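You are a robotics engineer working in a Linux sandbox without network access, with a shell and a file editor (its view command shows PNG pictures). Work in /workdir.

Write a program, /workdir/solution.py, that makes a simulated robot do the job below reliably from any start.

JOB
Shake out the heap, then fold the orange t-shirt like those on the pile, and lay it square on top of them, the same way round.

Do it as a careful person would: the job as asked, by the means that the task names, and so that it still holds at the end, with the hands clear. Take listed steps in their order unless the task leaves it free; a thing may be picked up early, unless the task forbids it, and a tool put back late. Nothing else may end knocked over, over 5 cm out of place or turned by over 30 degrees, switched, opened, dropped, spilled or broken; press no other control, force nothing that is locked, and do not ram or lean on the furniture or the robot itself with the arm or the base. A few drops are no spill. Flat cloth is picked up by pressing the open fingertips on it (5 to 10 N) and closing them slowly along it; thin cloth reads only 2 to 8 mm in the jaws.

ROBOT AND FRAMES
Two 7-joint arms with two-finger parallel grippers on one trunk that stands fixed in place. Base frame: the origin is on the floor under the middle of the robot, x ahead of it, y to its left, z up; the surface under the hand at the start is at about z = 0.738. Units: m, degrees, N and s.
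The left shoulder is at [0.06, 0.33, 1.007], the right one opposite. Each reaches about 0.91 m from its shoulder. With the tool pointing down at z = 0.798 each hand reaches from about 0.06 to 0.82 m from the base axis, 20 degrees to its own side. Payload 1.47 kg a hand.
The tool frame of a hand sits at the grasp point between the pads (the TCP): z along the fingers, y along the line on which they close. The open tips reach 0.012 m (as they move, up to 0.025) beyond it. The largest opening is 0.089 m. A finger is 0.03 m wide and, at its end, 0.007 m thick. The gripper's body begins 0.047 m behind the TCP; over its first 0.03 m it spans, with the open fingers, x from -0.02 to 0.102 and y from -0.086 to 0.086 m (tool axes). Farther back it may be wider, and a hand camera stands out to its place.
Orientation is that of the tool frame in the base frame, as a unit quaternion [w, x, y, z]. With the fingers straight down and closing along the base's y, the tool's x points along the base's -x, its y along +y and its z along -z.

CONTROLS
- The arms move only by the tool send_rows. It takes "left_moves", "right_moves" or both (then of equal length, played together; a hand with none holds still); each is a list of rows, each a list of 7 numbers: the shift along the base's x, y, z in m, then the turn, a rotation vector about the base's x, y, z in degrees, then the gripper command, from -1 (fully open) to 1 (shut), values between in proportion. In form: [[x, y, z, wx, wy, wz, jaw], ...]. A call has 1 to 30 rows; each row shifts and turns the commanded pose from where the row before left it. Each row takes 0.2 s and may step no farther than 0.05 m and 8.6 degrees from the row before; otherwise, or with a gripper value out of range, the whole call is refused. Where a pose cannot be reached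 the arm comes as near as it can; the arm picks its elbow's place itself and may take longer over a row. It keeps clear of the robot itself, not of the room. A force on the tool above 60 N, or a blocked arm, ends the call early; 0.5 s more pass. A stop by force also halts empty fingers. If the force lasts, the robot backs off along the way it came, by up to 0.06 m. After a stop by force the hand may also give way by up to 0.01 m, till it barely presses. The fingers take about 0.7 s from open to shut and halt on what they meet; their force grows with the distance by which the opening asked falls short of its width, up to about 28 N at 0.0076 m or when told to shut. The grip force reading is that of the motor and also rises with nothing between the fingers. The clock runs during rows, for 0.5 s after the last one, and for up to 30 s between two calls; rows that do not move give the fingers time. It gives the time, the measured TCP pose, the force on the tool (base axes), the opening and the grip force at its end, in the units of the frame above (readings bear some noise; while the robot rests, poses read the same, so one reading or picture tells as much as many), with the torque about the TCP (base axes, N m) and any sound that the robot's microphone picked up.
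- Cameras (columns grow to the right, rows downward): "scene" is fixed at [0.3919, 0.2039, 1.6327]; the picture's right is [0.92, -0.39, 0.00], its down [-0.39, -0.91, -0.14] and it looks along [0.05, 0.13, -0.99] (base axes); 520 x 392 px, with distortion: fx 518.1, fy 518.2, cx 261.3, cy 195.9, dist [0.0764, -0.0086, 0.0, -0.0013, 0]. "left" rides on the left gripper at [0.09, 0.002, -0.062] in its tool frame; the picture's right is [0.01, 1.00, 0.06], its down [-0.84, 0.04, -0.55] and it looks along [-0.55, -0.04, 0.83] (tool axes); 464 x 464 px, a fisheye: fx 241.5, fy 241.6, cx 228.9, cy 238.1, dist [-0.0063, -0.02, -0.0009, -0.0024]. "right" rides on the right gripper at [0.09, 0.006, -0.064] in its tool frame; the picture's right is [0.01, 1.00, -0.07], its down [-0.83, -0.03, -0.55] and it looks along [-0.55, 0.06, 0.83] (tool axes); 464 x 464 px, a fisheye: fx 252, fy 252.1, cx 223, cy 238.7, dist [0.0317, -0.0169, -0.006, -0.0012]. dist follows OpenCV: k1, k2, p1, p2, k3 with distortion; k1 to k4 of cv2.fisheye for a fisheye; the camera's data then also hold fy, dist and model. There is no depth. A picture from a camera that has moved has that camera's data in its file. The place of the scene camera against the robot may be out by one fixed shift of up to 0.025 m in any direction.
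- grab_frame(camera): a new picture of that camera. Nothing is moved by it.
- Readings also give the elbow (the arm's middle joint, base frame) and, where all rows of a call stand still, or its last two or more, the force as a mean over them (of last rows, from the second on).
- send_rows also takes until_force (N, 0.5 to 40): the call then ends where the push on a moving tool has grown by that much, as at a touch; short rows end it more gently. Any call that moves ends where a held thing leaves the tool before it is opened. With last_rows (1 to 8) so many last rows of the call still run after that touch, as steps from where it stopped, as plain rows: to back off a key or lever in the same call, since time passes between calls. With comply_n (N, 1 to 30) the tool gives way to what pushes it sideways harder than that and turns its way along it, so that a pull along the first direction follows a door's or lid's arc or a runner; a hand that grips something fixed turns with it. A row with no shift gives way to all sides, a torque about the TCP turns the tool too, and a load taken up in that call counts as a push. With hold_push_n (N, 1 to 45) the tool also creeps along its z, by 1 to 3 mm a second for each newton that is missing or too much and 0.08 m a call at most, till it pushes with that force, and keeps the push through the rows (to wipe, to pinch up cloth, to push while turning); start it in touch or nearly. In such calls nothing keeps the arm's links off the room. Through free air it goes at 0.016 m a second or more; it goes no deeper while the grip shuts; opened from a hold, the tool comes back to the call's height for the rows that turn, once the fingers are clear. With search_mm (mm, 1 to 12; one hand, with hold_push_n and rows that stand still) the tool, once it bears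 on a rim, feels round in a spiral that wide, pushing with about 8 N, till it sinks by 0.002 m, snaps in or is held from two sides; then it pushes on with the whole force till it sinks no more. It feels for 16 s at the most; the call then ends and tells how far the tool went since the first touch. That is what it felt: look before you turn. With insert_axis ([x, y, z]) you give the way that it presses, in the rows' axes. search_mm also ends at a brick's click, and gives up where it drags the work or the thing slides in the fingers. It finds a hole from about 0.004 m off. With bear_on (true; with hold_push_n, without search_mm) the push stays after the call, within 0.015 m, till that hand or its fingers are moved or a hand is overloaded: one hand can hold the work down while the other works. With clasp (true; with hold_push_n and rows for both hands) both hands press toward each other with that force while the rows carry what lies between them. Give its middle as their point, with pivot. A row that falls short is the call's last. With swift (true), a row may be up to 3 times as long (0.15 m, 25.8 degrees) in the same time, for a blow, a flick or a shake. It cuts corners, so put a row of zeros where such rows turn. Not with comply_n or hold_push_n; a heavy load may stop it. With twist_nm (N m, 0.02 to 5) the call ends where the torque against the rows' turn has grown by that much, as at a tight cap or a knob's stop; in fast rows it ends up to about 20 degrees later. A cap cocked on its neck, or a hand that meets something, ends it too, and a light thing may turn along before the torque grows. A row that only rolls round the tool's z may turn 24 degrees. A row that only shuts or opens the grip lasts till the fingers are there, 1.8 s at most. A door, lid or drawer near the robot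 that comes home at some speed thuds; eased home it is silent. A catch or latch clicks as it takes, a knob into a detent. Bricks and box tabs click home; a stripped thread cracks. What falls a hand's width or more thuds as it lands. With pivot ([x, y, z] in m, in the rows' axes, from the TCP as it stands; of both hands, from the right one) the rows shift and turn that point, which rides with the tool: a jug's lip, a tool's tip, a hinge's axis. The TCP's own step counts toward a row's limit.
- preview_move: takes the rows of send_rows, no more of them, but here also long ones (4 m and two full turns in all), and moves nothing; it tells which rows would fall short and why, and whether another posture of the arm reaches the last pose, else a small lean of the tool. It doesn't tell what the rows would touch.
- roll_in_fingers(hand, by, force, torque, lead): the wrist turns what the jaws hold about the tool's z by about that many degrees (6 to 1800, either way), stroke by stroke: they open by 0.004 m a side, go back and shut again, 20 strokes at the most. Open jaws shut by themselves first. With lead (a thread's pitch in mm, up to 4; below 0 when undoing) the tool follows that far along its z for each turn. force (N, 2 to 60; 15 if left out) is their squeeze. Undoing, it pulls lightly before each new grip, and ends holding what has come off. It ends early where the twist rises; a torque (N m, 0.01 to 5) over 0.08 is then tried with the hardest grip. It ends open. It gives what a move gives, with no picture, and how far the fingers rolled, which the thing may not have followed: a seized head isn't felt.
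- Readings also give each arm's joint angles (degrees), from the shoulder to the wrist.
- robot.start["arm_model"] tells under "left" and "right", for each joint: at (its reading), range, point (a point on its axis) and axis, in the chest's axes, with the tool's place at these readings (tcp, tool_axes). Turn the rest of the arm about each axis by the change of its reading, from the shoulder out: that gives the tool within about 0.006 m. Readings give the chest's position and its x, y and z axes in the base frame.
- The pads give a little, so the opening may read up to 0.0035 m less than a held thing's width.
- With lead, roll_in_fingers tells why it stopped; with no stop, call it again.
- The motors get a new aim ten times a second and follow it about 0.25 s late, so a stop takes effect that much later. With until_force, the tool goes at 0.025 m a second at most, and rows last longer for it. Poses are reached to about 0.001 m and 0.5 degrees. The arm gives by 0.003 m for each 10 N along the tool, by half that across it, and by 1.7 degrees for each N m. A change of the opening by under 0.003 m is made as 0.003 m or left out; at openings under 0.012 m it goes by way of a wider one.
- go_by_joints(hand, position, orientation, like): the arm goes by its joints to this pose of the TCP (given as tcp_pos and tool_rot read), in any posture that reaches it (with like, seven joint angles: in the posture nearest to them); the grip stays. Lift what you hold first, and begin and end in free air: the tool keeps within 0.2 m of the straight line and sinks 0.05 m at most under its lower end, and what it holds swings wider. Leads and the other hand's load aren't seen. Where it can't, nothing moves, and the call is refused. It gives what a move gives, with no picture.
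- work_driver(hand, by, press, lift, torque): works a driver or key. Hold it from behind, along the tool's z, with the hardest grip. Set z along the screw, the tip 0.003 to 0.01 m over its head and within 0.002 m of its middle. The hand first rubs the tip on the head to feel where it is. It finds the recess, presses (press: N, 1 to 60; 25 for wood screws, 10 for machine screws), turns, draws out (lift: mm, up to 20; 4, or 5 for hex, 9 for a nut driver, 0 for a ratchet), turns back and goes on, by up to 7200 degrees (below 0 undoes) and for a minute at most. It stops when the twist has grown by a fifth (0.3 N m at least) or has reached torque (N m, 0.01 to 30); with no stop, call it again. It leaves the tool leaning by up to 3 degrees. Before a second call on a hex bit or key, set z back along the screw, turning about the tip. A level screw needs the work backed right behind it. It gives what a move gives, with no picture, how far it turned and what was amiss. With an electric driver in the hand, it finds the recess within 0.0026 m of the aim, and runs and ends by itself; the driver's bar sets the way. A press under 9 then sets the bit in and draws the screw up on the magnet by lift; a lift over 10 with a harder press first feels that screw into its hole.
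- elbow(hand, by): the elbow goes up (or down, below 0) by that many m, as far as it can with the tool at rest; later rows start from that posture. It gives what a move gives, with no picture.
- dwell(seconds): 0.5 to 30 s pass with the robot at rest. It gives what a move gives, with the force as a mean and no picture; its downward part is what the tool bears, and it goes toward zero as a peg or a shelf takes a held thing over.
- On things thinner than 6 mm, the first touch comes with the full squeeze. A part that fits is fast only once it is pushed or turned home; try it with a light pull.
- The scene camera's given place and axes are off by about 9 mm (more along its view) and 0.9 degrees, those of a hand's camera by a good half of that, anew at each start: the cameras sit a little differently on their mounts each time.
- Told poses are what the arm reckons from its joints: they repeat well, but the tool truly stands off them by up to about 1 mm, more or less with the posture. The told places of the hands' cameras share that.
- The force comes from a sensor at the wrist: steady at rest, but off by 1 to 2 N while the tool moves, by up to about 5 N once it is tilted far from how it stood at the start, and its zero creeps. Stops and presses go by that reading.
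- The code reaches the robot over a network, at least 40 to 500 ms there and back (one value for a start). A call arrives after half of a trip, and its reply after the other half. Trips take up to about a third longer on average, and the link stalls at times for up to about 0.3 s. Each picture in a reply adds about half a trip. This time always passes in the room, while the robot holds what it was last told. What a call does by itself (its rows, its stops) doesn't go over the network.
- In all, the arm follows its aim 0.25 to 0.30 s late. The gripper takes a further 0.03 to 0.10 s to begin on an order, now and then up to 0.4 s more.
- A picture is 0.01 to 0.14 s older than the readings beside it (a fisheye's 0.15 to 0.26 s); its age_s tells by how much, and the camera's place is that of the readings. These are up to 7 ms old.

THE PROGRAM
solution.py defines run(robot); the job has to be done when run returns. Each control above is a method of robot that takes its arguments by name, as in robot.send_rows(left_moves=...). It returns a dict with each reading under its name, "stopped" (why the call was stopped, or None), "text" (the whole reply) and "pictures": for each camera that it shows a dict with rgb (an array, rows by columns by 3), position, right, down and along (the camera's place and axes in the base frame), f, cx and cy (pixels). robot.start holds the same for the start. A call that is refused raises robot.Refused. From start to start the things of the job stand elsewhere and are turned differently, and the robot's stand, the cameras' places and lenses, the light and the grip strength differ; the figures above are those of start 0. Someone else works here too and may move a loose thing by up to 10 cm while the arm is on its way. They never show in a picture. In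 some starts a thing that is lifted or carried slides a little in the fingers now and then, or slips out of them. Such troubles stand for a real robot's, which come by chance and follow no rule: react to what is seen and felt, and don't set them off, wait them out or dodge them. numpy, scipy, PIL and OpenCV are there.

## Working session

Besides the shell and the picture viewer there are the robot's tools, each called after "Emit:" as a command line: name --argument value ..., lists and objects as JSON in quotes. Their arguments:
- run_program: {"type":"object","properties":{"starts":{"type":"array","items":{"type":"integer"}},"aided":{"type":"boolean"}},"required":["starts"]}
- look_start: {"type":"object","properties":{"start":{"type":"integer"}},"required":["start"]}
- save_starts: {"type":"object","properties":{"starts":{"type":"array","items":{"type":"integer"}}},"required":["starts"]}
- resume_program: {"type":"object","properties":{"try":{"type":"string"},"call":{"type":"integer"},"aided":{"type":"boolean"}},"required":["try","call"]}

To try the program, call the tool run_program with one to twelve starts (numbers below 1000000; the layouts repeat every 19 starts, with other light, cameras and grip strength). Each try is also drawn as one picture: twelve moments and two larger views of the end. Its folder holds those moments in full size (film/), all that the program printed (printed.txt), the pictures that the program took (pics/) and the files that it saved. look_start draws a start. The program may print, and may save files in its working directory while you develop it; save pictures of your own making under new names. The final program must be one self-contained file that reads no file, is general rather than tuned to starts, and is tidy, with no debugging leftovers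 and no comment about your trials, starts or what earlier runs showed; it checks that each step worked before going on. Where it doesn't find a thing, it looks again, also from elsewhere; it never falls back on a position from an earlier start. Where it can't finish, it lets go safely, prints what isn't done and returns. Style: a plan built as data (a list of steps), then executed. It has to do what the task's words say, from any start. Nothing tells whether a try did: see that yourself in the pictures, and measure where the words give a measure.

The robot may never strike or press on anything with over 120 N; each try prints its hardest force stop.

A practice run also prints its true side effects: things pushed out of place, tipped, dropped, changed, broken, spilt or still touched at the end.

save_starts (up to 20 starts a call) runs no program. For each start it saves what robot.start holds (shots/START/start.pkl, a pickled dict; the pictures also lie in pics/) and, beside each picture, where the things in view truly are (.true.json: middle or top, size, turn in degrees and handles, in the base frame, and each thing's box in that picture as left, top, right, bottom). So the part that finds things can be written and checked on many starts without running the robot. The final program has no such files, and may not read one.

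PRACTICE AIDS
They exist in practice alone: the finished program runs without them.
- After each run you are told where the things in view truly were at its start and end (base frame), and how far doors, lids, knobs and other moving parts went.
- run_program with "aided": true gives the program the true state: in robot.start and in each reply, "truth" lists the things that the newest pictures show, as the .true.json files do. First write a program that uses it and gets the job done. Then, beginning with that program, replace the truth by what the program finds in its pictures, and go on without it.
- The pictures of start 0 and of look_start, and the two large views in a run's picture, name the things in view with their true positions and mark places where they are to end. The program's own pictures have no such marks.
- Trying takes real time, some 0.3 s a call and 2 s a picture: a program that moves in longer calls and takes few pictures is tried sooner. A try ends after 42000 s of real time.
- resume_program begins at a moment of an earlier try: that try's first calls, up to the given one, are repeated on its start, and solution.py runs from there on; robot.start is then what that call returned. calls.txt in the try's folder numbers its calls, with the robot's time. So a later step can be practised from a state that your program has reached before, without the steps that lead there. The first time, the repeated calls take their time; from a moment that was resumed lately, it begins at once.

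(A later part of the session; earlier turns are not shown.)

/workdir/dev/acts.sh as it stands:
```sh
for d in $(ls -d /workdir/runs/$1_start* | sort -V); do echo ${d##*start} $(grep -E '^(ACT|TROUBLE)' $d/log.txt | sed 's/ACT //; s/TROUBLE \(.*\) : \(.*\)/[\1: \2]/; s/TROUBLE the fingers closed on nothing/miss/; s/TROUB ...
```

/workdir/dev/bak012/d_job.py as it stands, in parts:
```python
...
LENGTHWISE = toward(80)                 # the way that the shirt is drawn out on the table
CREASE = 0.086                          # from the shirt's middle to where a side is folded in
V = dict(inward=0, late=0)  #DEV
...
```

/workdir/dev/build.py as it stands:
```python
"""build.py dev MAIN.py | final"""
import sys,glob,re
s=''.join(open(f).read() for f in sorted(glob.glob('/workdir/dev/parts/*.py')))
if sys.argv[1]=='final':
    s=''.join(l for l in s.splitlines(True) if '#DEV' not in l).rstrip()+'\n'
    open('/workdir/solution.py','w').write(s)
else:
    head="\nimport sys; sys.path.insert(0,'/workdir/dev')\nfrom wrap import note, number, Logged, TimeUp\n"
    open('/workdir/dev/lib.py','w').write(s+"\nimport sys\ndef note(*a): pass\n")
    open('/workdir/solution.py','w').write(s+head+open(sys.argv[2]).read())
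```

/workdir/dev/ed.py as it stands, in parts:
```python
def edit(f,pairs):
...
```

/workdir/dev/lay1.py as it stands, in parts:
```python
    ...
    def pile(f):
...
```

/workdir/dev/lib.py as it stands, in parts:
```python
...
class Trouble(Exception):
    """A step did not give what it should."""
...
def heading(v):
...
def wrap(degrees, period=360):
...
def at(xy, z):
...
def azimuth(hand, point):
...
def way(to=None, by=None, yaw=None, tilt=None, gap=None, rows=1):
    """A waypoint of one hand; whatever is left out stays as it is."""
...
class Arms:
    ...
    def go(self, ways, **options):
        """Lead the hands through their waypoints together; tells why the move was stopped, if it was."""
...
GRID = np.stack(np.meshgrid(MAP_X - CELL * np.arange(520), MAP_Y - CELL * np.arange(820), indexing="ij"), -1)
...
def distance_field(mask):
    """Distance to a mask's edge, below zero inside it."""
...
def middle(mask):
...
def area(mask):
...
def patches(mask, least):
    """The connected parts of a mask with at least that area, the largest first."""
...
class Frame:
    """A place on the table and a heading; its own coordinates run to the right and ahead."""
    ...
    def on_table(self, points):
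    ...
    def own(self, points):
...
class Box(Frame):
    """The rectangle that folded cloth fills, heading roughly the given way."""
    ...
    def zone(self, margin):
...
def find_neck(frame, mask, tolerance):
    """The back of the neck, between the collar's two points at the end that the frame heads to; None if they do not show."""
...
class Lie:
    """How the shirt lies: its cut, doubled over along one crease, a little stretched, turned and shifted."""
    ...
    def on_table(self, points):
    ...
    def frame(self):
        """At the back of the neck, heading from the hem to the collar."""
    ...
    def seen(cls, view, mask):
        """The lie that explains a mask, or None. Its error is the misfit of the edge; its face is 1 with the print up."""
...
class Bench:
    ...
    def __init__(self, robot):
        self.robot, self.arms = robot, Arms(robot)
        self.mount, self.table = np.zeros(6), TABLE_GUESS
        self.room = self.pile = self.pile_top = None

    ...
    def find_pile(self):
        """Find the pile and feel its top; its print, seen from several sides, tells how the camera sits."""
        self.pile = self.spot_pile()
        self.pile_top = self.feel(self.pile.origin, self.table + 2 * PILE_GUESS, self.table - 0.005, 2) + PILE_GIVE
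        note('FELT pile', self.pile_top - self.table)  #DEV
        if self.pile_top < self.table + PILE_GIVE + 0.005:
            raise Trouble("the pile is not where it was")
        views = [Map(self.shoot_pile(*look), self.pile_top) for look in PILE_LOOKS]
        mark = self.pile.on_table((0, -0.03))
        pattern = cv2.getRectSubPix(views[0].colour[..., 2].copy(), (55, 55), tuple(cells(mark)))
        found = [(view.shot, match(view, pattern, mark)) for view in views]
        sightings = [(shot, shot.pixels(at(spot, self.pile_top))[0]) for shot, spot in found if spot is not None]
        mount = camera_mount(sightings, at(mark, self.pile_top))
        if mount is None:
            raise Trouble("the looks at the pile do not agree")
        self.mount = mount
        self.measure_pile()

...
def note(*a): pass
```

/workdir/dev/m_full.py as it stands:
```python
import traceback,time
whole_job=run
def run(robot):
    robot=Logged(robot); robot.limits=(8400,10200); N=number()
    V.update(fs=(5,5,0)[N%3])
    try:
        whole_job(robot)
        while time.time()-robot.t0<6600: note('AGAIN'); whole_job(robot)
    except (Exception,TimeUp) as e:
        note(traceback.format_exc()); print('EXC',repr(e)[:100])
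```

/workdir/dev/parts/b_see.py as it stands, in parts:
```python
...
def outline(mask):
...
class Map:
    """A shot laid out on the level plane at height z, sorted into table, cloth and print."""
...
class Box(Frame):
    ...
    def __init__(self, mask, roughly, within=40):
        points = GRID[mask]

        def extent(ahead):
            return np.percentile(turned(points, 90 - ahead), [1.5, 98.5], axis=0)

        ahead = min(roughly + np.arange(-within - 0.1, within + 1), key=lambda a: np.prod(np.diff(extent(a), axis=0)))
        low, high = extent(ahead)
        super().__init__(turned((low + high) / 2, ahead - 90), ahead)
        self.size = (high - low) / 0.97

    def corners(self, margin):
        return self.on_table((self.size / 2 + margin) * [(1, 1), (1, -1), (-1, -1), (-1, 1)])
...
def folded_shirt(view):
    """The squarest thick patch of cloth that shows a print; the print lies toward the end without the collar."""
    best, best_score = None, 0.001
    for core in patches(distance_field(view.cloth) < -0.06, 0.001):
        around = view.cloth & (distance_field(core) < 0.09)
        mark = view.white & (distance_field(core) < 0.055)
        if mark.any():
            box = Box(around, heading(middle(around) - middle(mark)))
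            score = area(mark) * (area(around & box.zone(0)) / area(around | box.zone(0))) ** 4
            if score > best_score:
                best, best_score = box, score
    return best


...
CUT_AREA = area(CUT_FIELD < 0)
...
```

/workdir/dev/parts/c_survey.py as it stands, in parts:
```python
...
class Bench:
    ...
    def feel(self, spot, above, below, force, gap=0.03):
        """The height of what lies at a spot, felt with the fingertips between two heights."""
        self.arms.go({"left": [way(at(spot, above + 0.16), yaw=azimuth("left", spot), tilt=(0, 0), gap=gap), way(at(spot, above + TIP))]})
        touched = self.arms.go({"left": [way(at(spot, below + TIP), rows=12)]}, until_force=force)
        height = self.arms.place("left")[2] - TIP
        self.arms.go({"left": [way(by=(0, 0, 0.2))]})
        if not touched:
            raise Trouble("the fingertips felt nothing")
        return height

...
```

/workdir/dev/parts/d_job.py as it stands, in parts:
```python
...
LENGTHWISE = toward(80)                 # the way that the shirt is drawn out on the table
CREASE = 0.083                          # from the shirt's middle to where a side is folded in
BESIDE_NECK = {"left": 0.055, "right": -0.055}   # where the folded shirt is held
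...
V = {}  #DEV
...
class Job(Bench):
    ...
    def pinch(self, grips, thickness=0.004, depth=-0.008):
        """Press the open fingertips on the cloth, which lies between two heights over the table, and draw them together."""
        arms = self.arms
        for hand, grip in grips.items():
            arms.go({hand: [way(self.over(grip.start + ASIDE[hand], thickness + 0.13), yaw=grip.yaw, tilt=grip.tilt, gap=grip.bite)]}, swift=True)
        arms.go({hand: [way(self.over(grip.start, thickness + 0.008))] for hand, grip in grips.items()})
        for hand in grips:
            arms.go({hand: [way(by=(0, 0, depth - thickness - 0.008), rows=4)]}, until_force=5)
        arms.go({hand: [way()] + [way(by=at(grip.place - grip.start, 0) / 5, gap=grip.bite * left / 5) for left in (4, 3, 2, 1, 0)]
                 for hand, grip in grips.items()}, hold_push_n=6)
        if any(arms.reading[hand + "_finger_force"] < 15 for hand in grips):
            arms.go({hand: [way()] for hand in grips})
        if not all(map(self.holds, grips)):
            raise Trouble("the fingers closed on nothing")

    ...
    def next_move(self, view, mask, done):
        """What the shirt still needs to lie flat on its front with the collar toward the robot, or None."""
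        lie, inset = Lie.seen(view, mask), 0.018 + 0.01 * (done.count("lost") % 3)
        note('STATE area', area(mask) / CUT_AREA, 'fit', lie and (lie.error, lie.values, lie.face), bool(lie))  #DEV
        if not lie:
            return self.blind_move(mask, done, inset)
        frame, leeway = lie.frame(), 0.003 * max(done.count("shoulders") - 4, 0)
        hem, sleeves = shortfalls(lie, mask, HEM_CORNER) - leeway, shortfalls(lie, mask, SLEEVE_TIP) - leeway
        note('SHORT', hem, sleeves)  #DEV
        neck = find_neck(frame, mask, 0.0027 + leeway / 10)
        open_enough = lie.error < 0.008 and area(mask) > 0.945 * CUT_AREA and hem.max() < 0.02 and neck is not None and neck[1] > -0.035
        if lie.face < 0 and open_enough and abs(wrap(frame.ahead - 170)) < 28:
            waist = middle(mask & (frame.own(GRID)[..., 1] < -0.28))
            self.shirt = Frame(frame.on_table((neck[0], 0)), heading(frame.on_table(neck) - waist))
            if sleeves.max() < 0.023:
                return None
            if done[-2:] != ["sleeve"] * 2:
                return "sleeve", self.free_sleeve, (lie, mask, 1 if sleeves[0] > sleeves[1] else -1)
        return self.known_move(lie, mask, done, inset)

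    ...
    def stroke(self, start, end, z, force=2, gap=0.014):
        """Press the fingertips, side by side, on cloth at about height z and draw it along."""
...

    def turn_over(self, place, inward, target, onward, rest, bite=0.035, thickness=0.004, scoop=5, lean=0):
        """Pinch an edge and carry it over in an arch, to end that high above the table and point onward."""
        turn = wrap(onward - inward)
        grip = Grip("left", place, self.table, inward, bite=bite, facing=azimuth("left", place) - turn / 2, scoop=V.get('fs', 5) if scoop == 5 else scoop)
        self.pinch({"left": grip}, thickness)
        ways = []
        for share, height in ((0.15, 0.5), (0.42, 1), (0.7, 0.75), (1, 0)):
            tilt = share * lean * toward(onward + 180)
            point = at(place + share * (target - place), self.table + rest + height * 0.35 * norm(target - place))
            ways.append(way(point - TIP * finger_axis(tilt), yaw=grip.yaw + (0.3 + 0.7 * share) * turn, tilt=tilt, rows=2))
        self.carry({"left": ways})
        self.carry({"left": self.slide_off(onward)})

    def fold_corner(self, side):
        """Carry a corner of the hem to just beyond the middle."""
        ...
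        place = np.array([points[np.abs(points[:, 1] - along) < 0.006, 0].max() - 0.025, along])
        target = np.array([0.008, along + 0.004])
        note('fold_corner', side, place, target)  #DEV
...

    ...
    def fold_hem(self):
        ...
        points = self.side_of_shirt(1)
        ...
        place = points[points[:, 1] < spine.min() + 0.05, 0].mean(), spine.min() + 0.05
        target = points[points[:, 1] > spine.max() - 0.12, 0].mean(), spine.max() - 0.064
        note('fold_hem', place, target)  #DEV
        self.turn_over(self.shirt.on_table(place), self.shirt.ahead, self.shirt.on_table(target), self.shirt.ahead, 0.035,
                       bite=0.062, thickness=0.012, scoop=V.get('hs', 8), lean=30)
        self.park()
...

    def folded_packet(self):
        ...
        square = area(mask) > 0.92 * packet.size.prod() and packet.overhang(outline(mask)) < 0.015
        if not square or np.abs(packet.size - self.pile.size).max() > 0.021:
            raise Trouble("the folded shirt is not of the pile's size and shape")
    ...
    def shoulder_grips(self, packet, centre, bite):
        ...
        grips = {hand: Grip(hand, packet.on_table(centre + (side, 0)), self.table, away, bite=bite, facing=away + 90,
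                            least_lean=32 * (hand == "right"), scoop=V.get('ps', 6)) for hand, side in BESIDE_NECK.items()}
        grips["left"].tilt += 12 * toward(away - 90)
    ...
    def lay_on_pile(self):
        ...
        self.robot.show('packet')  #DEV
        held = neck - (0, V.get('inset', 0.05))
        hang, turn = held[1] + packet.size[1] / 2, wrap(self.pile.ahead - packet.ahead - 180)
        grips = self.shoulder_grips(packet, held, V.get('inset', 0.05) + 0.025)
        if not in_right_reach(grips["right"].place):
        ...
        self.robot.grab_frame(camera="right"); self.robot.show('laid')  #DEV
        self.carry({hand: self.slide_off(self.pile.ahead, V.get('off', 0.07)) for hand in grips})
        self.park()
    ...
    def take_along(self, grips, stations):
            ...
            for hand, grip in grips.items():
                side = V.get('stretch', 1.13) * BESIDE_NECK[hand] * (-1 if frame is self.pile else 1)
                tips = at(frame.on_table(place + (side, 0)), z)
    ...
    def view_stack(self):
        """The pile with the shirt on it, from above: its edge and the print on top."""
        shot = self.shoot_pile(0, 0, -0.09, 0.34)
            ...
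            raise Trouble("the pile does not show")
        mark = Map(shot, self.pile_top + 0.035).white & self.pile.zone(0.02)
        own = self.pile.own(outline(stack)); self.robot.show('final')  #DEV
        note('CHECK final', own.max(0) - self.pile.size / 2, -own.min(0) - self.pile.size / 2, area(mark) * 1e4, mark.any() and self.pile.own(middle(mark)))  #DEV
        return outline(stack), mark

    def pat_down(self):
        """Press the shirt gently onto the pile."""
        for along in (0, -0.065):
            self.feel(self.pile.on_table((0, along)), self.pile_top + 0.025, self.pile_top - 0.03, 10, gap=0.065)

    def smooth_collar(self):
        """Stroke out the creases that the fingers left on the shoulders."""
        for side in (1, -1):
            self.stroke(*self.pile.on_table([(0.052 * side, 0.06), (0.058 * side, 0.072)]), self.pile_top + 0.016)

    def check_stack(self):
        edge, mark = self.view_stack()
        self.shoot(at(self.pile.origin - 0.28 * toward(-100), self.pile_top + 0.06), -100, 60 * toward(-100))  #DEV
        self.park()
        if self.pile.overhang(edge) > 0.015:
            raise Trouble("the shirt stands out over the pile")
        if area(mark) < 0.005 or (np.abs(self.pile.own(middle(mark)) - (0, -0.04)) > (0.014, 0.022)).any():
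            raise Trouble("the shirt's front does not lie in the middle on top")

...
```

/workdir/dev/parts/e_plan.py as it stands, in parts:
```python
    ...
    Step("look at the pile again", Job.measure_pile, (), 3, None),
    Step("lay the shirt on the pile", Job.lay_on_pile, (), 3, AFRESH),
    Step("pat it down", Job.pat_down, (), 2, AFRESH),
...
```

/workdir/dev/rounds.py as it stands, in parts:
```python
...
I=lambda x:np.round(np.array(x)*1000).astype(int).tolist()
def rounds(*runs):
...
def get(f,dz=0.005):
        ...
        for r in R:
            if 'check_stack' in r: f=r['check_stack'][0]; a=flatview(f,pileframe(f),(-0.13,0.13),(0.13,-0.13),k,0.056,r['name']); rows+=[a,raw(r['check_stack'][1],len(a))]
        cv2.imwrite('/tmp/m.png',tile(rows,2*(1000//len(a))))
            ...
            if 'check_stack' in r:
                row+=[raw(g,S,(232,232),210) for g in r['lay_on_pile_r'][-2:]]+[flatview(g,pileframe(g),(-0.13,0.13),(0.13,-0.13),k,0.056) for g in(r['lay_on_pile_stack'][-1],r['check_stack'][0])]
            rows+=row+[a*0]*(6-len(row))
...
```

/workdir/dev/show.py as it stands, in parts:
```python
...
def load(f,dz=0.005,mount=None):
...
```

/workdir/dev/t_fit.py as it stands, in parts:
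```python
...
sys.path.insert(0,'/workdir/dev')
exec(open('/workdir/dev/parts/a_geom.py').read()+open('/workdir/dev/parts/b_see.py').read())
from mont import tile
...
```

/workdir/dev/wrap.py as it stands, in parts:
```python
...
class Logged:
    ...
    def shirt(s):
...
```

```bash
cd /workdir && cat > dev/t_flat.py <<'E'
import sys; sys.path.insert(0,'/workdir/dev')
from rounds import *
for r in rounds(*sys.argv[1:]):
    p,v,m=get(r['flat'][0]); lie=L.Lie.seen(v,m); F=lie.frame(); n=L.find_neck(F,m,1); t=shirt(p)
    w=L.middle(m&(F.own(L.GRID)[...,1]<-0.28)); F=L.Frame(F.on_table(n),L.heading(F.on_table(n)-w)); G=F.own(L.GRID); P=G[m]
    hem=[P[abs(P[:,0]-x)<0.01,1].min() for x in(0.12,0,-0.12)]
    lum=np.log(v.colour[...,0]); inner=(L.distance_field(m)<-0.008); f=inner.astype(np.float32); B=lambda s:L.ndi.gaussian_filter(lum*f,s)/(L.ndi.gaussian_filter(f,s)+1e-6)
    d=(B(1.5)-B(10))[inner&(abs(G[...,0])<0.125)]
    print('%-4s'%r['name'],t['lies_open'],I(t['top_z']-p['state']['table']),'area %.3f err %.1f'%(L.area(m)/L.CUT_AREA,lie.error*1e3),'neck',I(n[1]),'hem',I(hem),'w',I([np.ptp(P[abs(P[:,1]-y)<0.004,0]) for y in(-0.2,-0.28,-0.34)]),'dark',[int((d<-k).sum()*0.04) for k in(0.05,0.08,0.12)])
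E
python3 dev/t_flat.py 018 | tr -d ','
```

```text
78a  0.92 25 area 1.053 err 4.8 neck -11 hem [-432 -422 -415] w [301 299 307] dark [59 20 5]
78b  0.87 35 area 1.009 err 7.0 neck -15 hem [-430 -415 -398] w [278 294 303] dark [99 45 7]
79a  0.85 35 area 0.954 err 6.4 neck -23 hem [-406 -402 -389] w [286 298 298] dark [102 62 31]
79b  0.93 23 area 1.042 err 4.9 neck 0 hem [-431 -421 -412] w [313 307 309] dark [50 17 3]
79c  0.91 22 area 1.014 err 4.5 neck -7 hem [-425 -417 -409] w [304 294 298] dark [48 14 4]
80a  0.89 30 area 1.009 err 4.7 neck -10 hem [-424 -416 -405] w [294 298 298] dark [57 13 0]
80b  0.9 24 area 1.002 err 4.8 neck -4 hem [-420 -404 -389] w [304 302 302] dark [54 21 1]
80c  0.9 27 area 0.992 err 4.8 neck -14 hem [-421 -407 -390] w [290 296 302] dark [71 19 4]
81a  0.91 24 area 1.022 err 6.3 neck -12 hem [-410 -415 -418] w [302 292 302] dark [50 17 5]
81b  0.91 24 area 1.032 err 5.0 neck -19 hem [-423 -415 -409] w [307 305 305] dark [38 16 5]
82a  0.96 21 area 1.084 err 5.9 neck -12 hem [-428 -427 -426] w [311 311 313] dark [41 16 2]
82b  0.94 25 area 1.067 err 5.6 neck -11 hem [-428 -424 -417] w [311 312 316] dark [46 14 0]
83a  0.95 22 area 1.080 err 5.0 neck -3 hem [-423 -427 -427] w [313 315 314] dark [32 9 1]
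83b  0.93 23 area 1.062 err 4.8 neck -15 hem [-433 -423 -410] w [309 305 307] dark [44 12 1]
84a  0.92 25 area 1.040 err 5.4 neck -3 hem [-430 -423 -414] w [302 302 308] dark [41 13 2]
84b  0.93 27 area 1.042 err 4.6 neck -9 hem [-424 -415 -409] w [314 310 306] dark [40 16 4]
85a  0.89 25 area 0.975 err 6.6 neck -29 hem [-392 -391 -387] w [310 307 306] dark [63 42 22]
85b  0.91 24 area 0.999 err 4.1 neck -4 hem [-418 -414 -411] w [299 296 299] dark [42 22 6]
87a  0.94 31 area 1.060 err 4.0 neck -6 hem [-427 -420 -414] w [314 311 311] dark [43 13 3]
87b  0.96 21 area 1.087 err 4.7 neck -10 hem [-433 -423 -417] w [320 318 320] dark [54 17 2]
93a  0.93 27 area 1.038 err 4.8 neck -12 hem [-424 -415 -408] w [307 309 312] dark [60 20 7]
93b  0.94 25 area 1.058 err 5.0 neck -4 hem [-429 -415 -407] w [316 315 313] dark [55 19 3]
93c  0.92 27 area 1.025 err 3.8 neck -3 hem [-426 -416 -405] w [307 306 308] dark [55 21 5]
96a  0.92 28 area 1.014 err 6.2 neck -32 hem [-381 -400 -412] w [311 318 321] dark [54 39 26]
96b  0.95 23 area 1.061 err 5.2 neck -1 hem [-421 -423 -421] w [313 315 318] dark [32 12 4]
96c  0.94 26 area 1.052 err 5.2 neck -15 hem [-423 -417 -412] w [311 316 316] dark [45 20 4]
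110a 0.94 26 area 1.065 err 4.2 neck -17 hem [-425 -417 -410] w [312 310 312] dark [57 16 2]
110b 0.9 26 area 1.033 err 5.2 neck -20 hem [-415 -402 -399] w [313 314 312] dark [74 19 6]
110c 0.95 20 area 1.072 err 5.0 neck -19 hem [-431 -422 -410] w [312 309 311] dark [35 6 0]
```

```bash
cd /workdir && cat > dev/t_print.py <<'E'
import sys; sys.path.insert(0,'/workdir/dev')
from rounds import *
def pr(f,dz):
    p=pickle.load(open(f,'rb')); st=p['state']; p,v=load(f,st['pile_top']-st['table']+dz); B=L.Box.__new__(L.Box); B.origin,B.ahead,B.size=st['pile']
    m=v.white&B.zone(0.02); P=B.own(L.GRID[m]); fish=B.own(L.GRID[L.patches(m,0)[0]]); t=shirt(p)
    return '%2d mid %s top %3d fish %s'%(L.area(m)*1e4,I(P.mean(0)),I(np.percentile(P[:,1],98)),I(fish.mean(0)))+(' neck %s'%I(B.own(np.array(t['neck'][:2]))) if dz else '')
for r in rounds(*sys.argv[1:]):
    if 'check_stack' in r: print('%-4s'%r['name'],'%-44s| %-58s| %s'%(pr(r['measure_pile'][-1],0),pr(r['lay_on_pile_stack'][-1],0.035),pr(r['check_stack'][0],0.025)))
E
python3 dev/t_print.py 018 | tr -d ','
```

```text
78a  70 mid [-4 -43] top  -1 fish [-2 -24]     | 68 mid [-4 -51] top -10 fish [-9 -33] neck [-4 88]     | 64 mid [-6 -47] top  -5 fish [-6 -28] neck [-7 96]
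78b  64 mid [-4 -38] top   2 fish [-3 -20]     | 69 mid [-1 -31] top  11 fish [-1 -11] neck [3 86]      | 68 mid [0 -27] top  14 fish [-3 -9] neck [3 91]
79b  72 mid [-4 -44] top  -2 fish [-4 -24]     | 50 mid [1 -34] top  -4 fish [-2 -28] neck [4 90]       | 68 mid [1 -46] top  -3 fish [0 -25] neck [1 92]
79c  66 mid [-4 -39] top   2 fish [-3 -20]     | 69 mid [3 -45] top  -3 fish [-1 -25] neck [-3 85]      | 68 mid [1 -42] top  -1 fish [0 -22] neck [-4 90]
80a  69 mid [-6 -44] top  -2 fish [-5 -24]     | 66 mid [-7 -43] top  -3 fish [-14 -26] neck [-1 88]    | 68 mid [-19 -40] top   2 fish [-16 -20] neck [-3 97]
80c  63 mid [-6 -41] top  -1 fish [-5 -23]     | 72 mid [-8 -44] top   0 fish [-7 -20] neck [-5 77]     | 69 mid [-10 -37] top   5 fish [-9 -16] neck [-9 85]
81a  70 mid [-6 -44] top  -1 fish [-6 -24]     | 49 mid [0 -43] top -14 fish [-3 -38] neck [-4 66]      | 46 mid [8 -46] top -13 fish [4 -36] neck [-3 74]
81b  63 mid [-4 -39] top   2 fish [-3 -20]     | 46 mid [-4 -51] top -26 fish [-3 -50] neck [-10 63]    | 47 mid [0 -50] top -20 fish [-2 -44] neck [-12 77]
82a  74 mid [-2 -43] top  -1 fish [-2 -24]     | 78 mid [6 -46] top  -1 fish [4 -23] neck [12 91]       | 69 mid [9 -42] top   2 fish [8 -20] neck [10 93]
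82b  68 mid [1 -39] top   2 fish [0 -21]       | 71 mid [-5 -48] top  -4 fish [-4 -25] neck [-2 86]     | 70 mid [-5 -38] top   5 fish [-5 -17] neck [-4 97]
83a  83 mid [-5 -45] top   1 fish [-4 -23]     | 65 mid [-5 -46] top  -6 fish [-11 -30] neck [2 86]     | 73 mid [-12 -46] top   0 fish [-10 -23] neck [1 94]
83b  75 mid [-3 -41] top   2 fish [-2 -21]     | 68 mid [0 -45] top  -4 fish [-5 -28] neck [0 88]       | 74 mid [-6 -44] top   0 fish [-3 -22] neck [-3 93]
84a  71 mid [-7 -45] top  -1 fish [-7 -24]     | 74 mid [5 -40] top   4 fish [0 -20] neck [11 89]       | 66 mid [3 -30] top  12 fish [3 -11] neck [6 103]
84b  64 mid [-7 -41] top   0 fish [-7 -21]     | 66 mid [-5 -43] top  -1 fish [-11 -25] neck [-10 89]   | 66 mid [-9 -36] top   7 fish [-10 -16] neck [-13 98]
85a  77 mid [-6 -46] top  -1 fish [-6 -24]     | 67 mid [-8 -22] top  28 fish [-12 4] neck [20 76]      | 66 mid [-5 -18] top  27 fish [-5 2] neck [24 85]
85b  71 mid [-4 -39] top   3 fish [-4 -20]     | 19 mid [58 -50] top -13 fish [70 -47] neck [45 20]     | 20 mid [55 -55] top -21 fish [64 -53] neck [31 28]
87a  77 mid [-6 -46] top  -2 fish [-5 -24]     | 71 mid [-2 -59] top -16 fish [-7 -40] neck [-2 86]     | 71 mid [-5 -52] top  -9 fish [-5 -31] neck [-5 91]
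87b  71 mid [-4 -41] top   2 fish [-4 -20]     | 72 mid [-6 -45] top  -4 fish [-9 -25] neck [-7 88]     | 70 mid [-6 -37] top   6 fish [-6 -16] neck [-8 99]
93a  75 mid [-5 -46] top  -2 fish [-4 -24]     | 82 mid [-5 -24] top  23 fish [-6 0] neck [6 100]       | 68 mid [-4 -16] top  27 fish [-4 3] neck [0 110]
93b  69 mid [-6 -40] top   1 fish [-5 -21]     | 75 mid [-2 -44] top  -1 fish [-3 -24] neck [10 82]     | 72 mid [-5 -39] top   3 fish [-5 -19] neck [6 91]
93c  73 mid [-3 -43] top   0 fish [-2 -22]     | 83 mid [7 -44] top   2 fish [4 -24] neck [0 85]        | 75 mid [7 -36] top  10 fish [7 -16] neck [-4 95]
96b  70 mid [-7 -44] top  -2 fish [-6 -24]     | 76 mid [-1 -55] top -10 fish [-3 -34] neck [14 77]     | 65 mid [-1 -44] top  -3 fish [1 -27] neck [13 86]
96c  67 mid [-2 -39] top   2 fish [-2 -19]     | 61 mid [10 -48] top -10 fish [2 -33] neck [6 82]       | 68 mid [1 -44] top  -2 fish [1 -25] neck [0 92]
110a 75 mid [-5 -46] top  -2 fish [-5 -24]     | 78 mid [-5 -32] top  12 fish [-6 -9] neck [0 104]      | 70 mid [-7 -23] top  18 fish [-6 -4] neck [-3 112]
110b 72 mid [-6 -40] top   2 fish [-5 -20]     | 69 mid [-4 -22] top  20 fish [-7 1] neck [1 95]        | 70 mid [-5 -15] top  28 fish [-8 7] neck [-5 105]
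110c 72 mid [-4 -43] top   0 fish [-4 -23]     | 72 mid [-2 -46] top  -3 fish [-4 -23] neck [0 92]      | 69 mid [-5 -33] top   9 fish [-5 -13] neck [-3 100]
```

```bash
cd /workdir && mkdir -p dev/bak018 && cp dev/parts/*.py dev/bak018/ && python3 - <<'E'
import sys; sys.path.insert(0,'dev'); from ed import edit
edit('b_see.py',[
('''        self.size = (high - low) / 0.97
''','''        self.size = (high - low) / 0.97
        self.mark = None                # the points of the print on top, in its own coordinates
'''),
('''                best, best_score = box, score
''','''                best, best_score, box.mark = box, score, box.own(GRID[mark])
''')])
edit('d_job.py',[
(("        arms.go({hand: [way()] + [way(by=at(grip.place","        if any(arms.reading"),'''        steps = int(np.ceil(max(grip.bite for grip in grips.values()) / 0.0081))
        arms.go({hand: [way()] + [way(by=at(grip.place - grip.start, 0) / steps, gap=gap) for gap in np.linspace(grip.bite, 0, steps + 1)[1:]]
                 for hand, grip in grips.items()}, hold_push_n=6)
'''),
(("        open_enough = ","            waist = "),'''        smooth = lie.error < 0.0068 + leeway / 10 and area(mask) > (0.985 - 3 * leeway) * CUT_AREA
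        ends_open = hem.max() < 0.02 and neck is not None and neck[1] > -0.022 - leeway
        if lie.face < 0 and smooth and ends_open and abs(wrap(frame.ahead - 170)) < 28:
'''),
("CREASE = 0.083","CREASE = 0.086"),
("scoop=5, lean=0","scoop=4, lean=0"),("scoop=V.get('fs', 5) if scoop == 5 else scoop","scoop=scoop"),("V.get('hs', 8)","8"),("V.get('ps', 6)","6"),
("V.get('stretch', 1.13)","1.13"),("V.get('off', 0.07)","0.07"),
("target = np.array([0.008, along + 0.004])","target = np.array([0.013, points[np.abs(points[:, 0]) < 0.02, 1].min() + 0.053])"),
("spine.max() - 0.064","spine.max() - 0.067"),
("held = neck - (0, V.get('inset', 0.05))","held = neck - (0, V.get('inset', 0.055))"),("V.get('inset', 0.05) + 0.025","V.get('inset', 0.055) + 0.025"),
("np.abs(packet.size - self.pile.size).max() > 0.021","np.abs(packet.size - (0.003, 0.008) - self.pile.size).max() > 0.017"),
("mark = Map(shot, self.pile_top + 0.035).white","mark = Map(shot, self.pile_top + 0.022).white"),
("        return outline(stack), mark\n",'''        if not mark.any():
            raise Trouble("the shirt's front does not lie on top")
        return outline(stack), self.pile.own(GRID[mark])
'''),
("its edge and the print on top.","its edge, and the print on top in the pile's coordinates."),
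(("    def smooth_collar","    def check_stack"),'''    def smooth_collar(self):
        """Stroke the shoulders toward the collar until the print lies where the pile's does."""
        for _ in range(3):
            edge, mark = self.view_stack()
            short = np.percentile(self.pile.mark[:, 1], 98) - np.percentile(mark[:, 1], 98)
            note('smooth', short)  #DEV
            if short < 0.002 or self.pile.own(edge)[:, 1].max() > self.pile.size[1] / 2 + 0.007:
                return
            for side in (1, -1):
                self.stroke(*self.pile.on_table([(0.052 * side, 0.055), (0.058 * side, 0.067)]), self.pile_top + 0.016)

'''),
(("        if area(mark) < 0.005 or","            raise Trouble(\"the shirt's front does not lie in"),'''        if len(mark) < 0.75 * len(self.pile.mark) or (np.abs(mark.mean(0) - self.pile.mark.mean(0)) > (0.015, 0.02)).any():
'''),
("        for along in (0, -0.065):\n            self.feel(self.pile.on_table((0, along)),","        for spot in V.get('pats', ((0, 0), (0, -0.065))):\n            if not spot: self.view_stack(); continue  #DEV\n            self.feel(self.pile.on_table(spot),"),
])
edit('e_plan.py',[("Job.lay_on_pile, (), 3,","Job.lay_on_pile, (), 1,")])
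s=open('dev/m_full.py').read().replace("V.update(fs=(5,5,0)[N%3])","V.update(inset=(0.052,0.06)[N%2],pats=((0,0),(0,-0.065),None,(0.035,-0.075),(-0.035,-0.075),None,(0.035,-0.005),(-0.035,-0.005)))")
open('dev/m_full.py','w').write(s)
E
python3 dev/build.py dev dev/m_mock.py; (timeout 500 python3 dev/mock2.py 3 2>&1 | tail -12 | cut -c1-200); grep -n "def feel" -A4 dev/parts/c_survey.py
```

```text
fold in one corner of the hem the hem's corner did not stay folded in
fold in one side and its sleeve the side did not stay folded in
fold in the other corner of the hem the hem's corner did not stay folded in
fold in the other side and its sleeve the side did not stay folded in
fold the hem up to the shoulders the collar does not lie open in the middle
bring it within reach of both hands the folded shirt is not of the pile's size and shape
look at the pile again None
lay the shirt on the pile the folded shirt is not of the pile's size and shape
pat it down None
smooth its collar None
see that it lies neatly on the pile None
3 ok 211 mount [ 0.0029  0.0024  0.0035  0.0027  0.0039 -0.0039] pile [0.409 0.03 ] 0.6 0.733
26:    def feel(self, spot, above, below, force, gap=0.03):
27-        """The height of what lies at a spot, felt with the fingertips between two heights."""
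28-        self.arms.go({"left": [way(at(spot, above + 0.16), yaw=azimuth("left", spot), tilt=(0, 0), gap=gap), way(at(spot, above + TIP))]})
29-        touched = self.arms.go({"left": [way(at(spot, below + TIP), rows=12)]}, until_force=force)
30-        height = self.arms.place("left")[2] - TIP
```

```bash
cd /workdir && python3 - <<'E'
import sys; sys.path.insert(0,'dev'); from ed import edit
edit('c_survey.py',[("force, gap=0.03):","force, gap=0.03, yaw=None):"),
('''        self.arms.go({"left": [way(at(spot, above + 0.16), yaw=azimuth("left", spot),''','''        yaw = azimuth("left", spot) if yaw is None else yaw
        self.arms.go({"left": [way(at(spot, above + 0.16), yaw=yaw,'''),
("way(by=(0, 0, 0.2))","way(at(spot, above + 0.16))")])
edit('d_job.py',[("10, gap=0.065)","10, 0.065, wrap(self.pile.ahead, 180))")])
E
python3 dev/build.py dev dev/m_mock.py; (timeout 500 python3 dev/mock2.py 15 2>&1 | tail -6 | cut -c1-200);python3 dev/build.py dev dev/m_full.py
```

```text
look at the pile again None
lay the shirt on the pile the folded shirt is not of the pile's size and shape
pat it down None
smooth its collar None
see that it lies neatly on the pile None
15 ok 210 mount [ 0.0054  0.0005 -0.0068  0.0027 -0.0028  0.0053] pile [0.417 0.167] -14.6 0.75
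```

Emit:
run_program --starts '[86,88,89,90,92,94,95,97,99,100,104,112]' --aided true

```text
start 86: the program ran to its end; ended at 904 s after 424 calls; force stops 0; side effects: none; picture: runs/019_start86/film.png
truly, at the start (base frame, m): orange t-shirt middle [0.502, 0.371, 0.773], its own corners (two of the hem, then the upper outer ends) [[0.423, 0.371, 0.743], [0.495, 0.377, 0.743], [0.545, 0.27, 0.742], [0.452, 0.451, 0.742]], the middle of its top edge [0.584, 0.345, 0.746], 21% lying open; folded orange t-shirt middle [0.398, 0.067, 0.771]; folded orange t-shirt middle [0.401, 0.075, 0.751]
truly, at the end (base frame, m): orange t-shirt middle [0.39, 0.068, 0.78], its own corners (two of the hem, then the upper outer ends) [[0.48, 0.111, 0.786], [0.489, 0.096, 0.789], [0.376, 0.102, 0.779], [0.417, 0.037, 0.783]], the middle of its top edge [0.488, 0.113, 0.791], 27% lying open
The shirt lies folded on the pile.

start 88: the program ran to its end; ended at 1096 s after 565 calls; force stops 0; side effects: none; picture: runs/019_start88/film.png
truly, at the start (base frame, m): orange t-shirt middle [0.467, 0.289, 0.756], its own corners (two of the hem, then the upper outer ends) [[0.436, 0.22, 0.733], [0.388, 0.262, 0.733], [0.397, 0.366, 0.733], [0.503, 0.205, 0.733]], the middle of its top edge [0.482, 0.363, 0.742], 24% lying open; folded orange t-shirt middle [0.549, 0.015, 0.762]; folded orange t-shirt middle [0.553, 0.023, 0.742]
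truly, at the end (base frame, m): orange t-shirt middle [0.391, 0.462, 0.744], its own corners (two of the hem, then the upper outer ends) [[0.497, 0.62, 0.735], [0.343, 0.691, 0.735], [0.558, 0.423, 0.737], [0.429, 0.416, 0.75]], the middle of its top edge [0.358, 0.269, 0.735], 47% lying open; folded orange t-shirt middle [0.55, 0.015, 0.754]; folded orange t-shirt middle [0.553, 0.023, 0.739]
The shirt lies folded on the pile.
EXC TimeUp()

start 89: the program ran to its end; ended at 1136 s after 667 calls; force stops 0; side effects: none; picture: runs/019_start89/film.png
truly, at the start (base frame, m): orange t-shirt middle [0.466, 0.354, 0.769], its own corners (two of the hem, then the upper outer ends) [[0.457, 0.31, 0.736], [0.439, 0.361, 0.736], [0.458, 0.47, 0.735], [0.522, 0.313, 0.735]], the middle of its top edge [0.467, 0.384, 0.791], 19% lying open; folded orange t-shirt middle [0.434, -0.008, 0.764]; folded orange t-shirt middle [0.441, -0.002, 0.744]
truly, at the end (base frame, m): orange t-shirt middle [0.417, 0.414, 0.751], its own corners (two of the hem, then the upper outer ends) [[0.406, 0.619, 0.764], [0.379, 0.62, 0.747], [0.426, 0.439, 0.735], [0.407, 0.293, 0.748]], the middle of its top edge [0.454, 0.34, 0.753], 31% lying open
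The shirt lies folded on the pile.
EXC TimeUp()

start 90: the program ran to its end; ended at 1094 s after 593 calls; force stops 0; side effects: shop tee is still touched; picture: runs/019_start90/film.png
truly, at the start (base frame, m): orange t-shirt middle [0.469, 0.378, 0.769], its own corners (two of the hem, then the upper outer ends) [[0.471, 0.32, 0.742], [0.448, 0.371, 0.742], [0.454, 0.463, 0.742], [0.537, 0.335, 0.741]], the middle of its top edge [0.463, 0.446, 0.759], 20% lying open; folded orange t-shirt middle [0.428, 0.065, 0.77]; folded orange t-shirt middle [0.431, 0.073, 0.75]
truly, at the end (base frame, m): orange t-shirt middle [0.42, 0.486, 1.021], its own corners (two of the hem, then the upper outer ends) [[0.431, 0.522, 0.925], [0.414, 0.761, 1.095], [0.439, 0.61, 0.839], [0.408, 0.204, 1.093]], the middle of its top edge [0.428, 0.371, 0.919], 16% lying open; folded orange t-shirt middle [0.43, 0.065, 0.762]; folded orange t-shirt middle [0.432, 0.073, 0.748]
EXC TimeUp()

start 92: the program ran to its end; ended at 993 s after 575 calls; force stops 0; side effects: none; picture: runs/019_start92/film.png
truly, at the start (base frame, m): orange t-shirt middle [0.525, 0.361, 0.773], its own corners (two of the hem, then the upper outer ends) [[0.616, 0.449, 0.751], [0.565, 0.444, 0.751], [0.468, 0.474, 0.75], [0.59, 0.294, 0.75]], the middle of its top edge [0.433, 0.371, 0.755], 24% lying open; folded orange t-shirt middle [0.522, 0.034, 0.779]; folded orange t-shirt middle [0.525, 0.042, 0.759]
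truly, at the end (base frame, m): orange t-shirt middle [0.515, 0.031, 0.79], its own corners (two of the hem, then the upper outer ends) [[0.598, 0.057, 0.796], [0.604, 0.039, 0.799], [0.517, 0.076, 0.786], [0.527, 0.029, 0.792]], the middle of its top edge [0.606, 0.065, 0.798], 25% lying open
The shirt lies folded on the pile.
The shirt lies folded on the pile.

start 94: the program ran to its end; ended at 951 s after 452 calls; force stops 0; side effects: none; picture: runs/019_start94/film.png
truly, at the start (base frame, m): orange t-shirt middle [0.487, 0.341, 0.777], its own corners (two of the hem, then the upper outer ends) [[0.566, 0.341, 0.747], [0.494, 0.336, 0.747], [0.443, 0.442, 0.747], [0.537, 0.261, 0.747]], the middle of its top edge [0.405, 0.368, 0.751], 20% lying open; folded orange t-shirt middle [0.469, -0.024, 0.775]; folded orange t-shirt middle [0.475, -0.02, 0.755]
truly, at the end (base frame, m): orange t-shirt middle [0.458, -0.017, 0.786], its own corners (two of the hem, then the upper outer ends) [[0.562, -0.046, 0.795], [0.547, -0.044, 0.797], [0.467, 0.02, 0.782], [0.428, -0.062, 0.792]], the middle of its top edge [0.543, -0.027, 0.798], 25% lying open
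The shirt lies folded on the pile.
The shirt lies folded on the pile.

start 95: the program ran to its end; ended at 1054 s after 507 calls; force stops 0; side effects: shop tee is still touched; picture: runs/019_start95/film.png
truly, at the start (base frame, m): orange t-shirt middle [0.524, 0.34, 0.77], its own corners (two of the hem, then the upper outer ends) [[0.446, 0.345, 0.74], [0.518, 0.346, 0.74], [0.562, 0.237, 0.739], [0.479, 0.423, 0.739]], the middle of its top edge [0.605, 0.308, 0.743], 21% lying open; folded orange t-shirt middle [0.486, 0.068, 0.768]; folded orange t-shirt middle [0.489, 0.075, 0.748]
truly, at the end (base frame, m): orange t-shirt middle [0.397, 0.477, 0.747], its own corners (two of the hem, then the upper outer ends) [[0.36, 0.731, 0.741], [0.494, 0.496, 0.74], [0.298, 0.264, 0.739], [0.589, 0.57, 0.747]], the middle of its top edge [0.475, 0.338, 0.74], 58% lying open; folded orange t-shirt middle [0.491, 0.075, 0.746]; folded orange t-shirt middle [0.489, 0.071, 0.76]
EXC TimeUp()

start 97: the program ran to its end; ended at 927 s after 463 calls; force stops 0; side effects: none; picture: runs/019_start97/film.png
truly, at the start (base frame, m): orange t-shirt middle [0.425, 0.317, 0.777], its own corners (two of the hem, then the upper outer ends) [[0.487, 0.31, 0.751], [0.462, 0.292, 0.751], [0.425, 0.234, 0.751], [0.423, 0.4, 0.751]], the middle of its top edge [0.373, 0.266, 0.764], 22% lying open; folded orange t-shirt middle [0.44, 0.075, 0.779]; folded orange t-shirt middle [0.442, 0.083, 0.759]
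truly, at the end (base frame, m): orange t-shirt middle [0.429, 0.069, 0.789], its own corners (two of the hem, then the upper outer ends) [[0.508, 0.107, 0.794], [0.49, 0.105, 0.794], [0.441, 0.104, 0.79], [0.453, 0.061, 0.792]], the middle of its top edge [0.506, 0.131, 0.795], 27% lying open
The shirt lies folded on the pile.

start 99: the program ran to its end; ended at 774 s after 474 calls; force stops 0; side effects: none; picture: runs/019_start99/film.png
truly, at the start (base frame, m): orange t-shirt middle [0.437, 0.426, 0.769], its own corners (two of the hem, then the upper outer ends) [[0.447, 0.373, 0.74], [0.42, 0.418, 0.74], [0.44, 0.478, 0.739], [0.518, 0.372, 0.739]], the middle of its top edge [0.443, 0.486, 0.764], 19% lying open; folded orange t-shirt middle [0.418, 0.063, 0.768]; folded orange t-shirt middle [0.422, 0.07, 0.748]
truly, at the end (base frame, m): orange t-shirt middle [0.406, 0.058, 0.778], its own corners (two of the hem, then the upper outer ends) [[0.492, 0.068, 0.778], [0.492, 0.084, 0.785], [0.404, 0.099, 0.78], [0.412, 0.038, 0.78]], the middle of its top edge [0.507, 0.093, 0.784], 27% lying open
The shirt lies folded on the pile.
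The shirt lies folded on the pile.

start 100: the program ran to its end; ended at 1052 s after 579 calls; force stops 0; side effects: shop tee is still touched; picture: runs/019_start100/film.png
truly, at the start (base frame, m): orange t-shirt middle [0.474, 0.322, 0.775], its own corners (two of the hem, then the upper outer ends) [[0.482, 0.288, 0.741], [0.505, 0.311, 0.741], [0.534, 0.381, 0.74], [0.551, 0.248, 0.744]], the middle of its top edge [0.456, 0.385, 0.745], 17% lying open; folded orange t-shirt middle [0.401, -0.004, 0.769]; folded orange t-shirt middle [0.406, 0.003, 0.749]
truly, at the end (base frame, m): orange t-shirt middle [0.407, 0.403, 0.988], its own corners (two of the hem, then the upper outer ends) [[0.372, 0.556, 0.762], [0.394, 0.278, 0.775], [0.4, 0.178, 1.051], [0.386, 0.617, 1.07]], the middle of its top edge [0.441, 0.39, 1.145], 15% lying open
The shirt lies folded on the pile.
EXC TimeUp()

start 104: the program ran to its end; ended at 1049 s after 625 calls; force stops 0; side effects: none; picture: runs/019_start104/film.png
truly, at the start (base frame, m): orange t-shirt middle [0.486, 0.336, 0.774], its own corners (two of the hem, then the upper outer ends) [[0.565, 0.334, 0.743], [0.493, 0.331, 0.743], [0.446, 0.439, 0.743], [0.533, 0.255, 0.743]], the middle of its top edge [0.405, 0.366, 0.747], 20% lying open; folded orange t-shirt middle [0.439, 0.03, 0.771]; folded orange t-shirt middle [0.446, 0.034, 0.752]
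truly, at the end (base frame, m): orange t-shirt middle [0.435, 0.032, 0.783], its own corners (two of the hem, then the upper outer ends) [[0.516, -0.003, 0.786], [0.52, -0.004, 0.795], [0.452, 0.082, 0.78], [0.425, -0.01, 0.787]], the middle of its top edge [0.516, 0.005, 0.793], 25% lying open
The shirt lies folded on the pile.
The shirt lies folded on the pile.

start 112: the program ran to its end; ended at 1250 s after 819 calls; force stops 0; side effects: none; picture: runs/019_start112/film.png
truly, at the start (base frame, m): orange t-shirt middle [0.458, 0.369, 0.769], its own corners (two of the hem, then the upper outer ends) [[0.526, 0.393, 0.74], [0.465, 0.396, 0.761], [0.397, 0.442, 0.739], [0.541, 0.306, 0.739]], the middle of its top edge [0.394, 0.385, 0.742], 18% lying open; folded orange t-shirt middle [0.501, 0.125, 0.767]; folded orange t-shirt middle [0.507, 0.131, 0.748]
truly, at the end (base frame, m): orange t-shirt middle [0.409, 0.464, 0.744], its own corners (two of the hem, then the upper outer ends) [[0.305, 0.74, 0.74], [0.571, 0.602, 0.749], [0.514, 0.257, 0.748], [0.527, 0.476, 0.745]], the middle of its top edge [0.35, 0.284, 0.74], 60% lying open; folded orange t-shirt middle [0.503, 0.124, 0.759]; folded orange t-shirt middle [0.507, 0.131, 0.745]
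EXC TimeUp()
```

```bash
cd /workdir; wc -l dev/parts/*.py; bash dev/acts.sh 019 2>&1 | cut -c1-220 | head -150
```

```text
  190 dev/parts/a_geom.py
  330 dev/parts/b_see.py
  115 dev/parts/c_survey.py
  490 dev/parts/d_job.py
   55 dev/parts/e_plan.py
 1180 total
86 R B L B B L R B C C TROUBLE an arm was stopped on its way C TROUBLE an arm was stopped on its way C C C C C TROUBLE an arm was stopped on its way C C C C
88 R R R B R B C R B L B R B C [see that it lies neatly on the pile: the shirt stands out over the pile] R B L R B R B B R B
89 R B C S S C R B R B C S S [see that it lies neatly on the pile: the shirt's front does not lie in the middle on top] R B L B C R B C S [see that it lies neatly on the pile: the shirt stands out over the pile]
90 R B B C S [see that it lies neatly on the pile: the shirt stands out over the pile] R R B L R B C B B L B R B C [see that it lies neatly on the pile: the shirt stands out over the pile] R R R R R B
92 R B B C S S C S S C S R R R B L R B R B C S S C
94 R B C S R R B R B B L R B R B C
95 R R B B C [see that it lies neatly on the pile: the shirt stands out over the pile] R R R R R B R R B C [see that it lies neatly on the pile: the shirt's front does not lie in the middle on top] R B R B C
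97 R R B R B C R B C C miss B B R B B L R B B C C miss C miss B C S S
99 R B B C miss C miss C miss C slip R B C S R R R R B C
100 R B B C R B C R miss R B slip R R B R B C C [see that it lies neatly on the pile: the shirt stands out over the pile] R B L R B C R B C
104 R B C S S C TROUBLE an arm was stopped on its way C TROUBLE an arm was stopped on its way R B R B C S [see that it lies neatly on the pile: the shirt stands out over the pile] R B R B C S
112 R R B C [see that it lies neatly on the pile: the shirt's front does not lie in the middle on top] R B R B C S [see that it lies neatly on the pile: the shirt stands out over the pile] R B L B R B C S S [bring it wit
```

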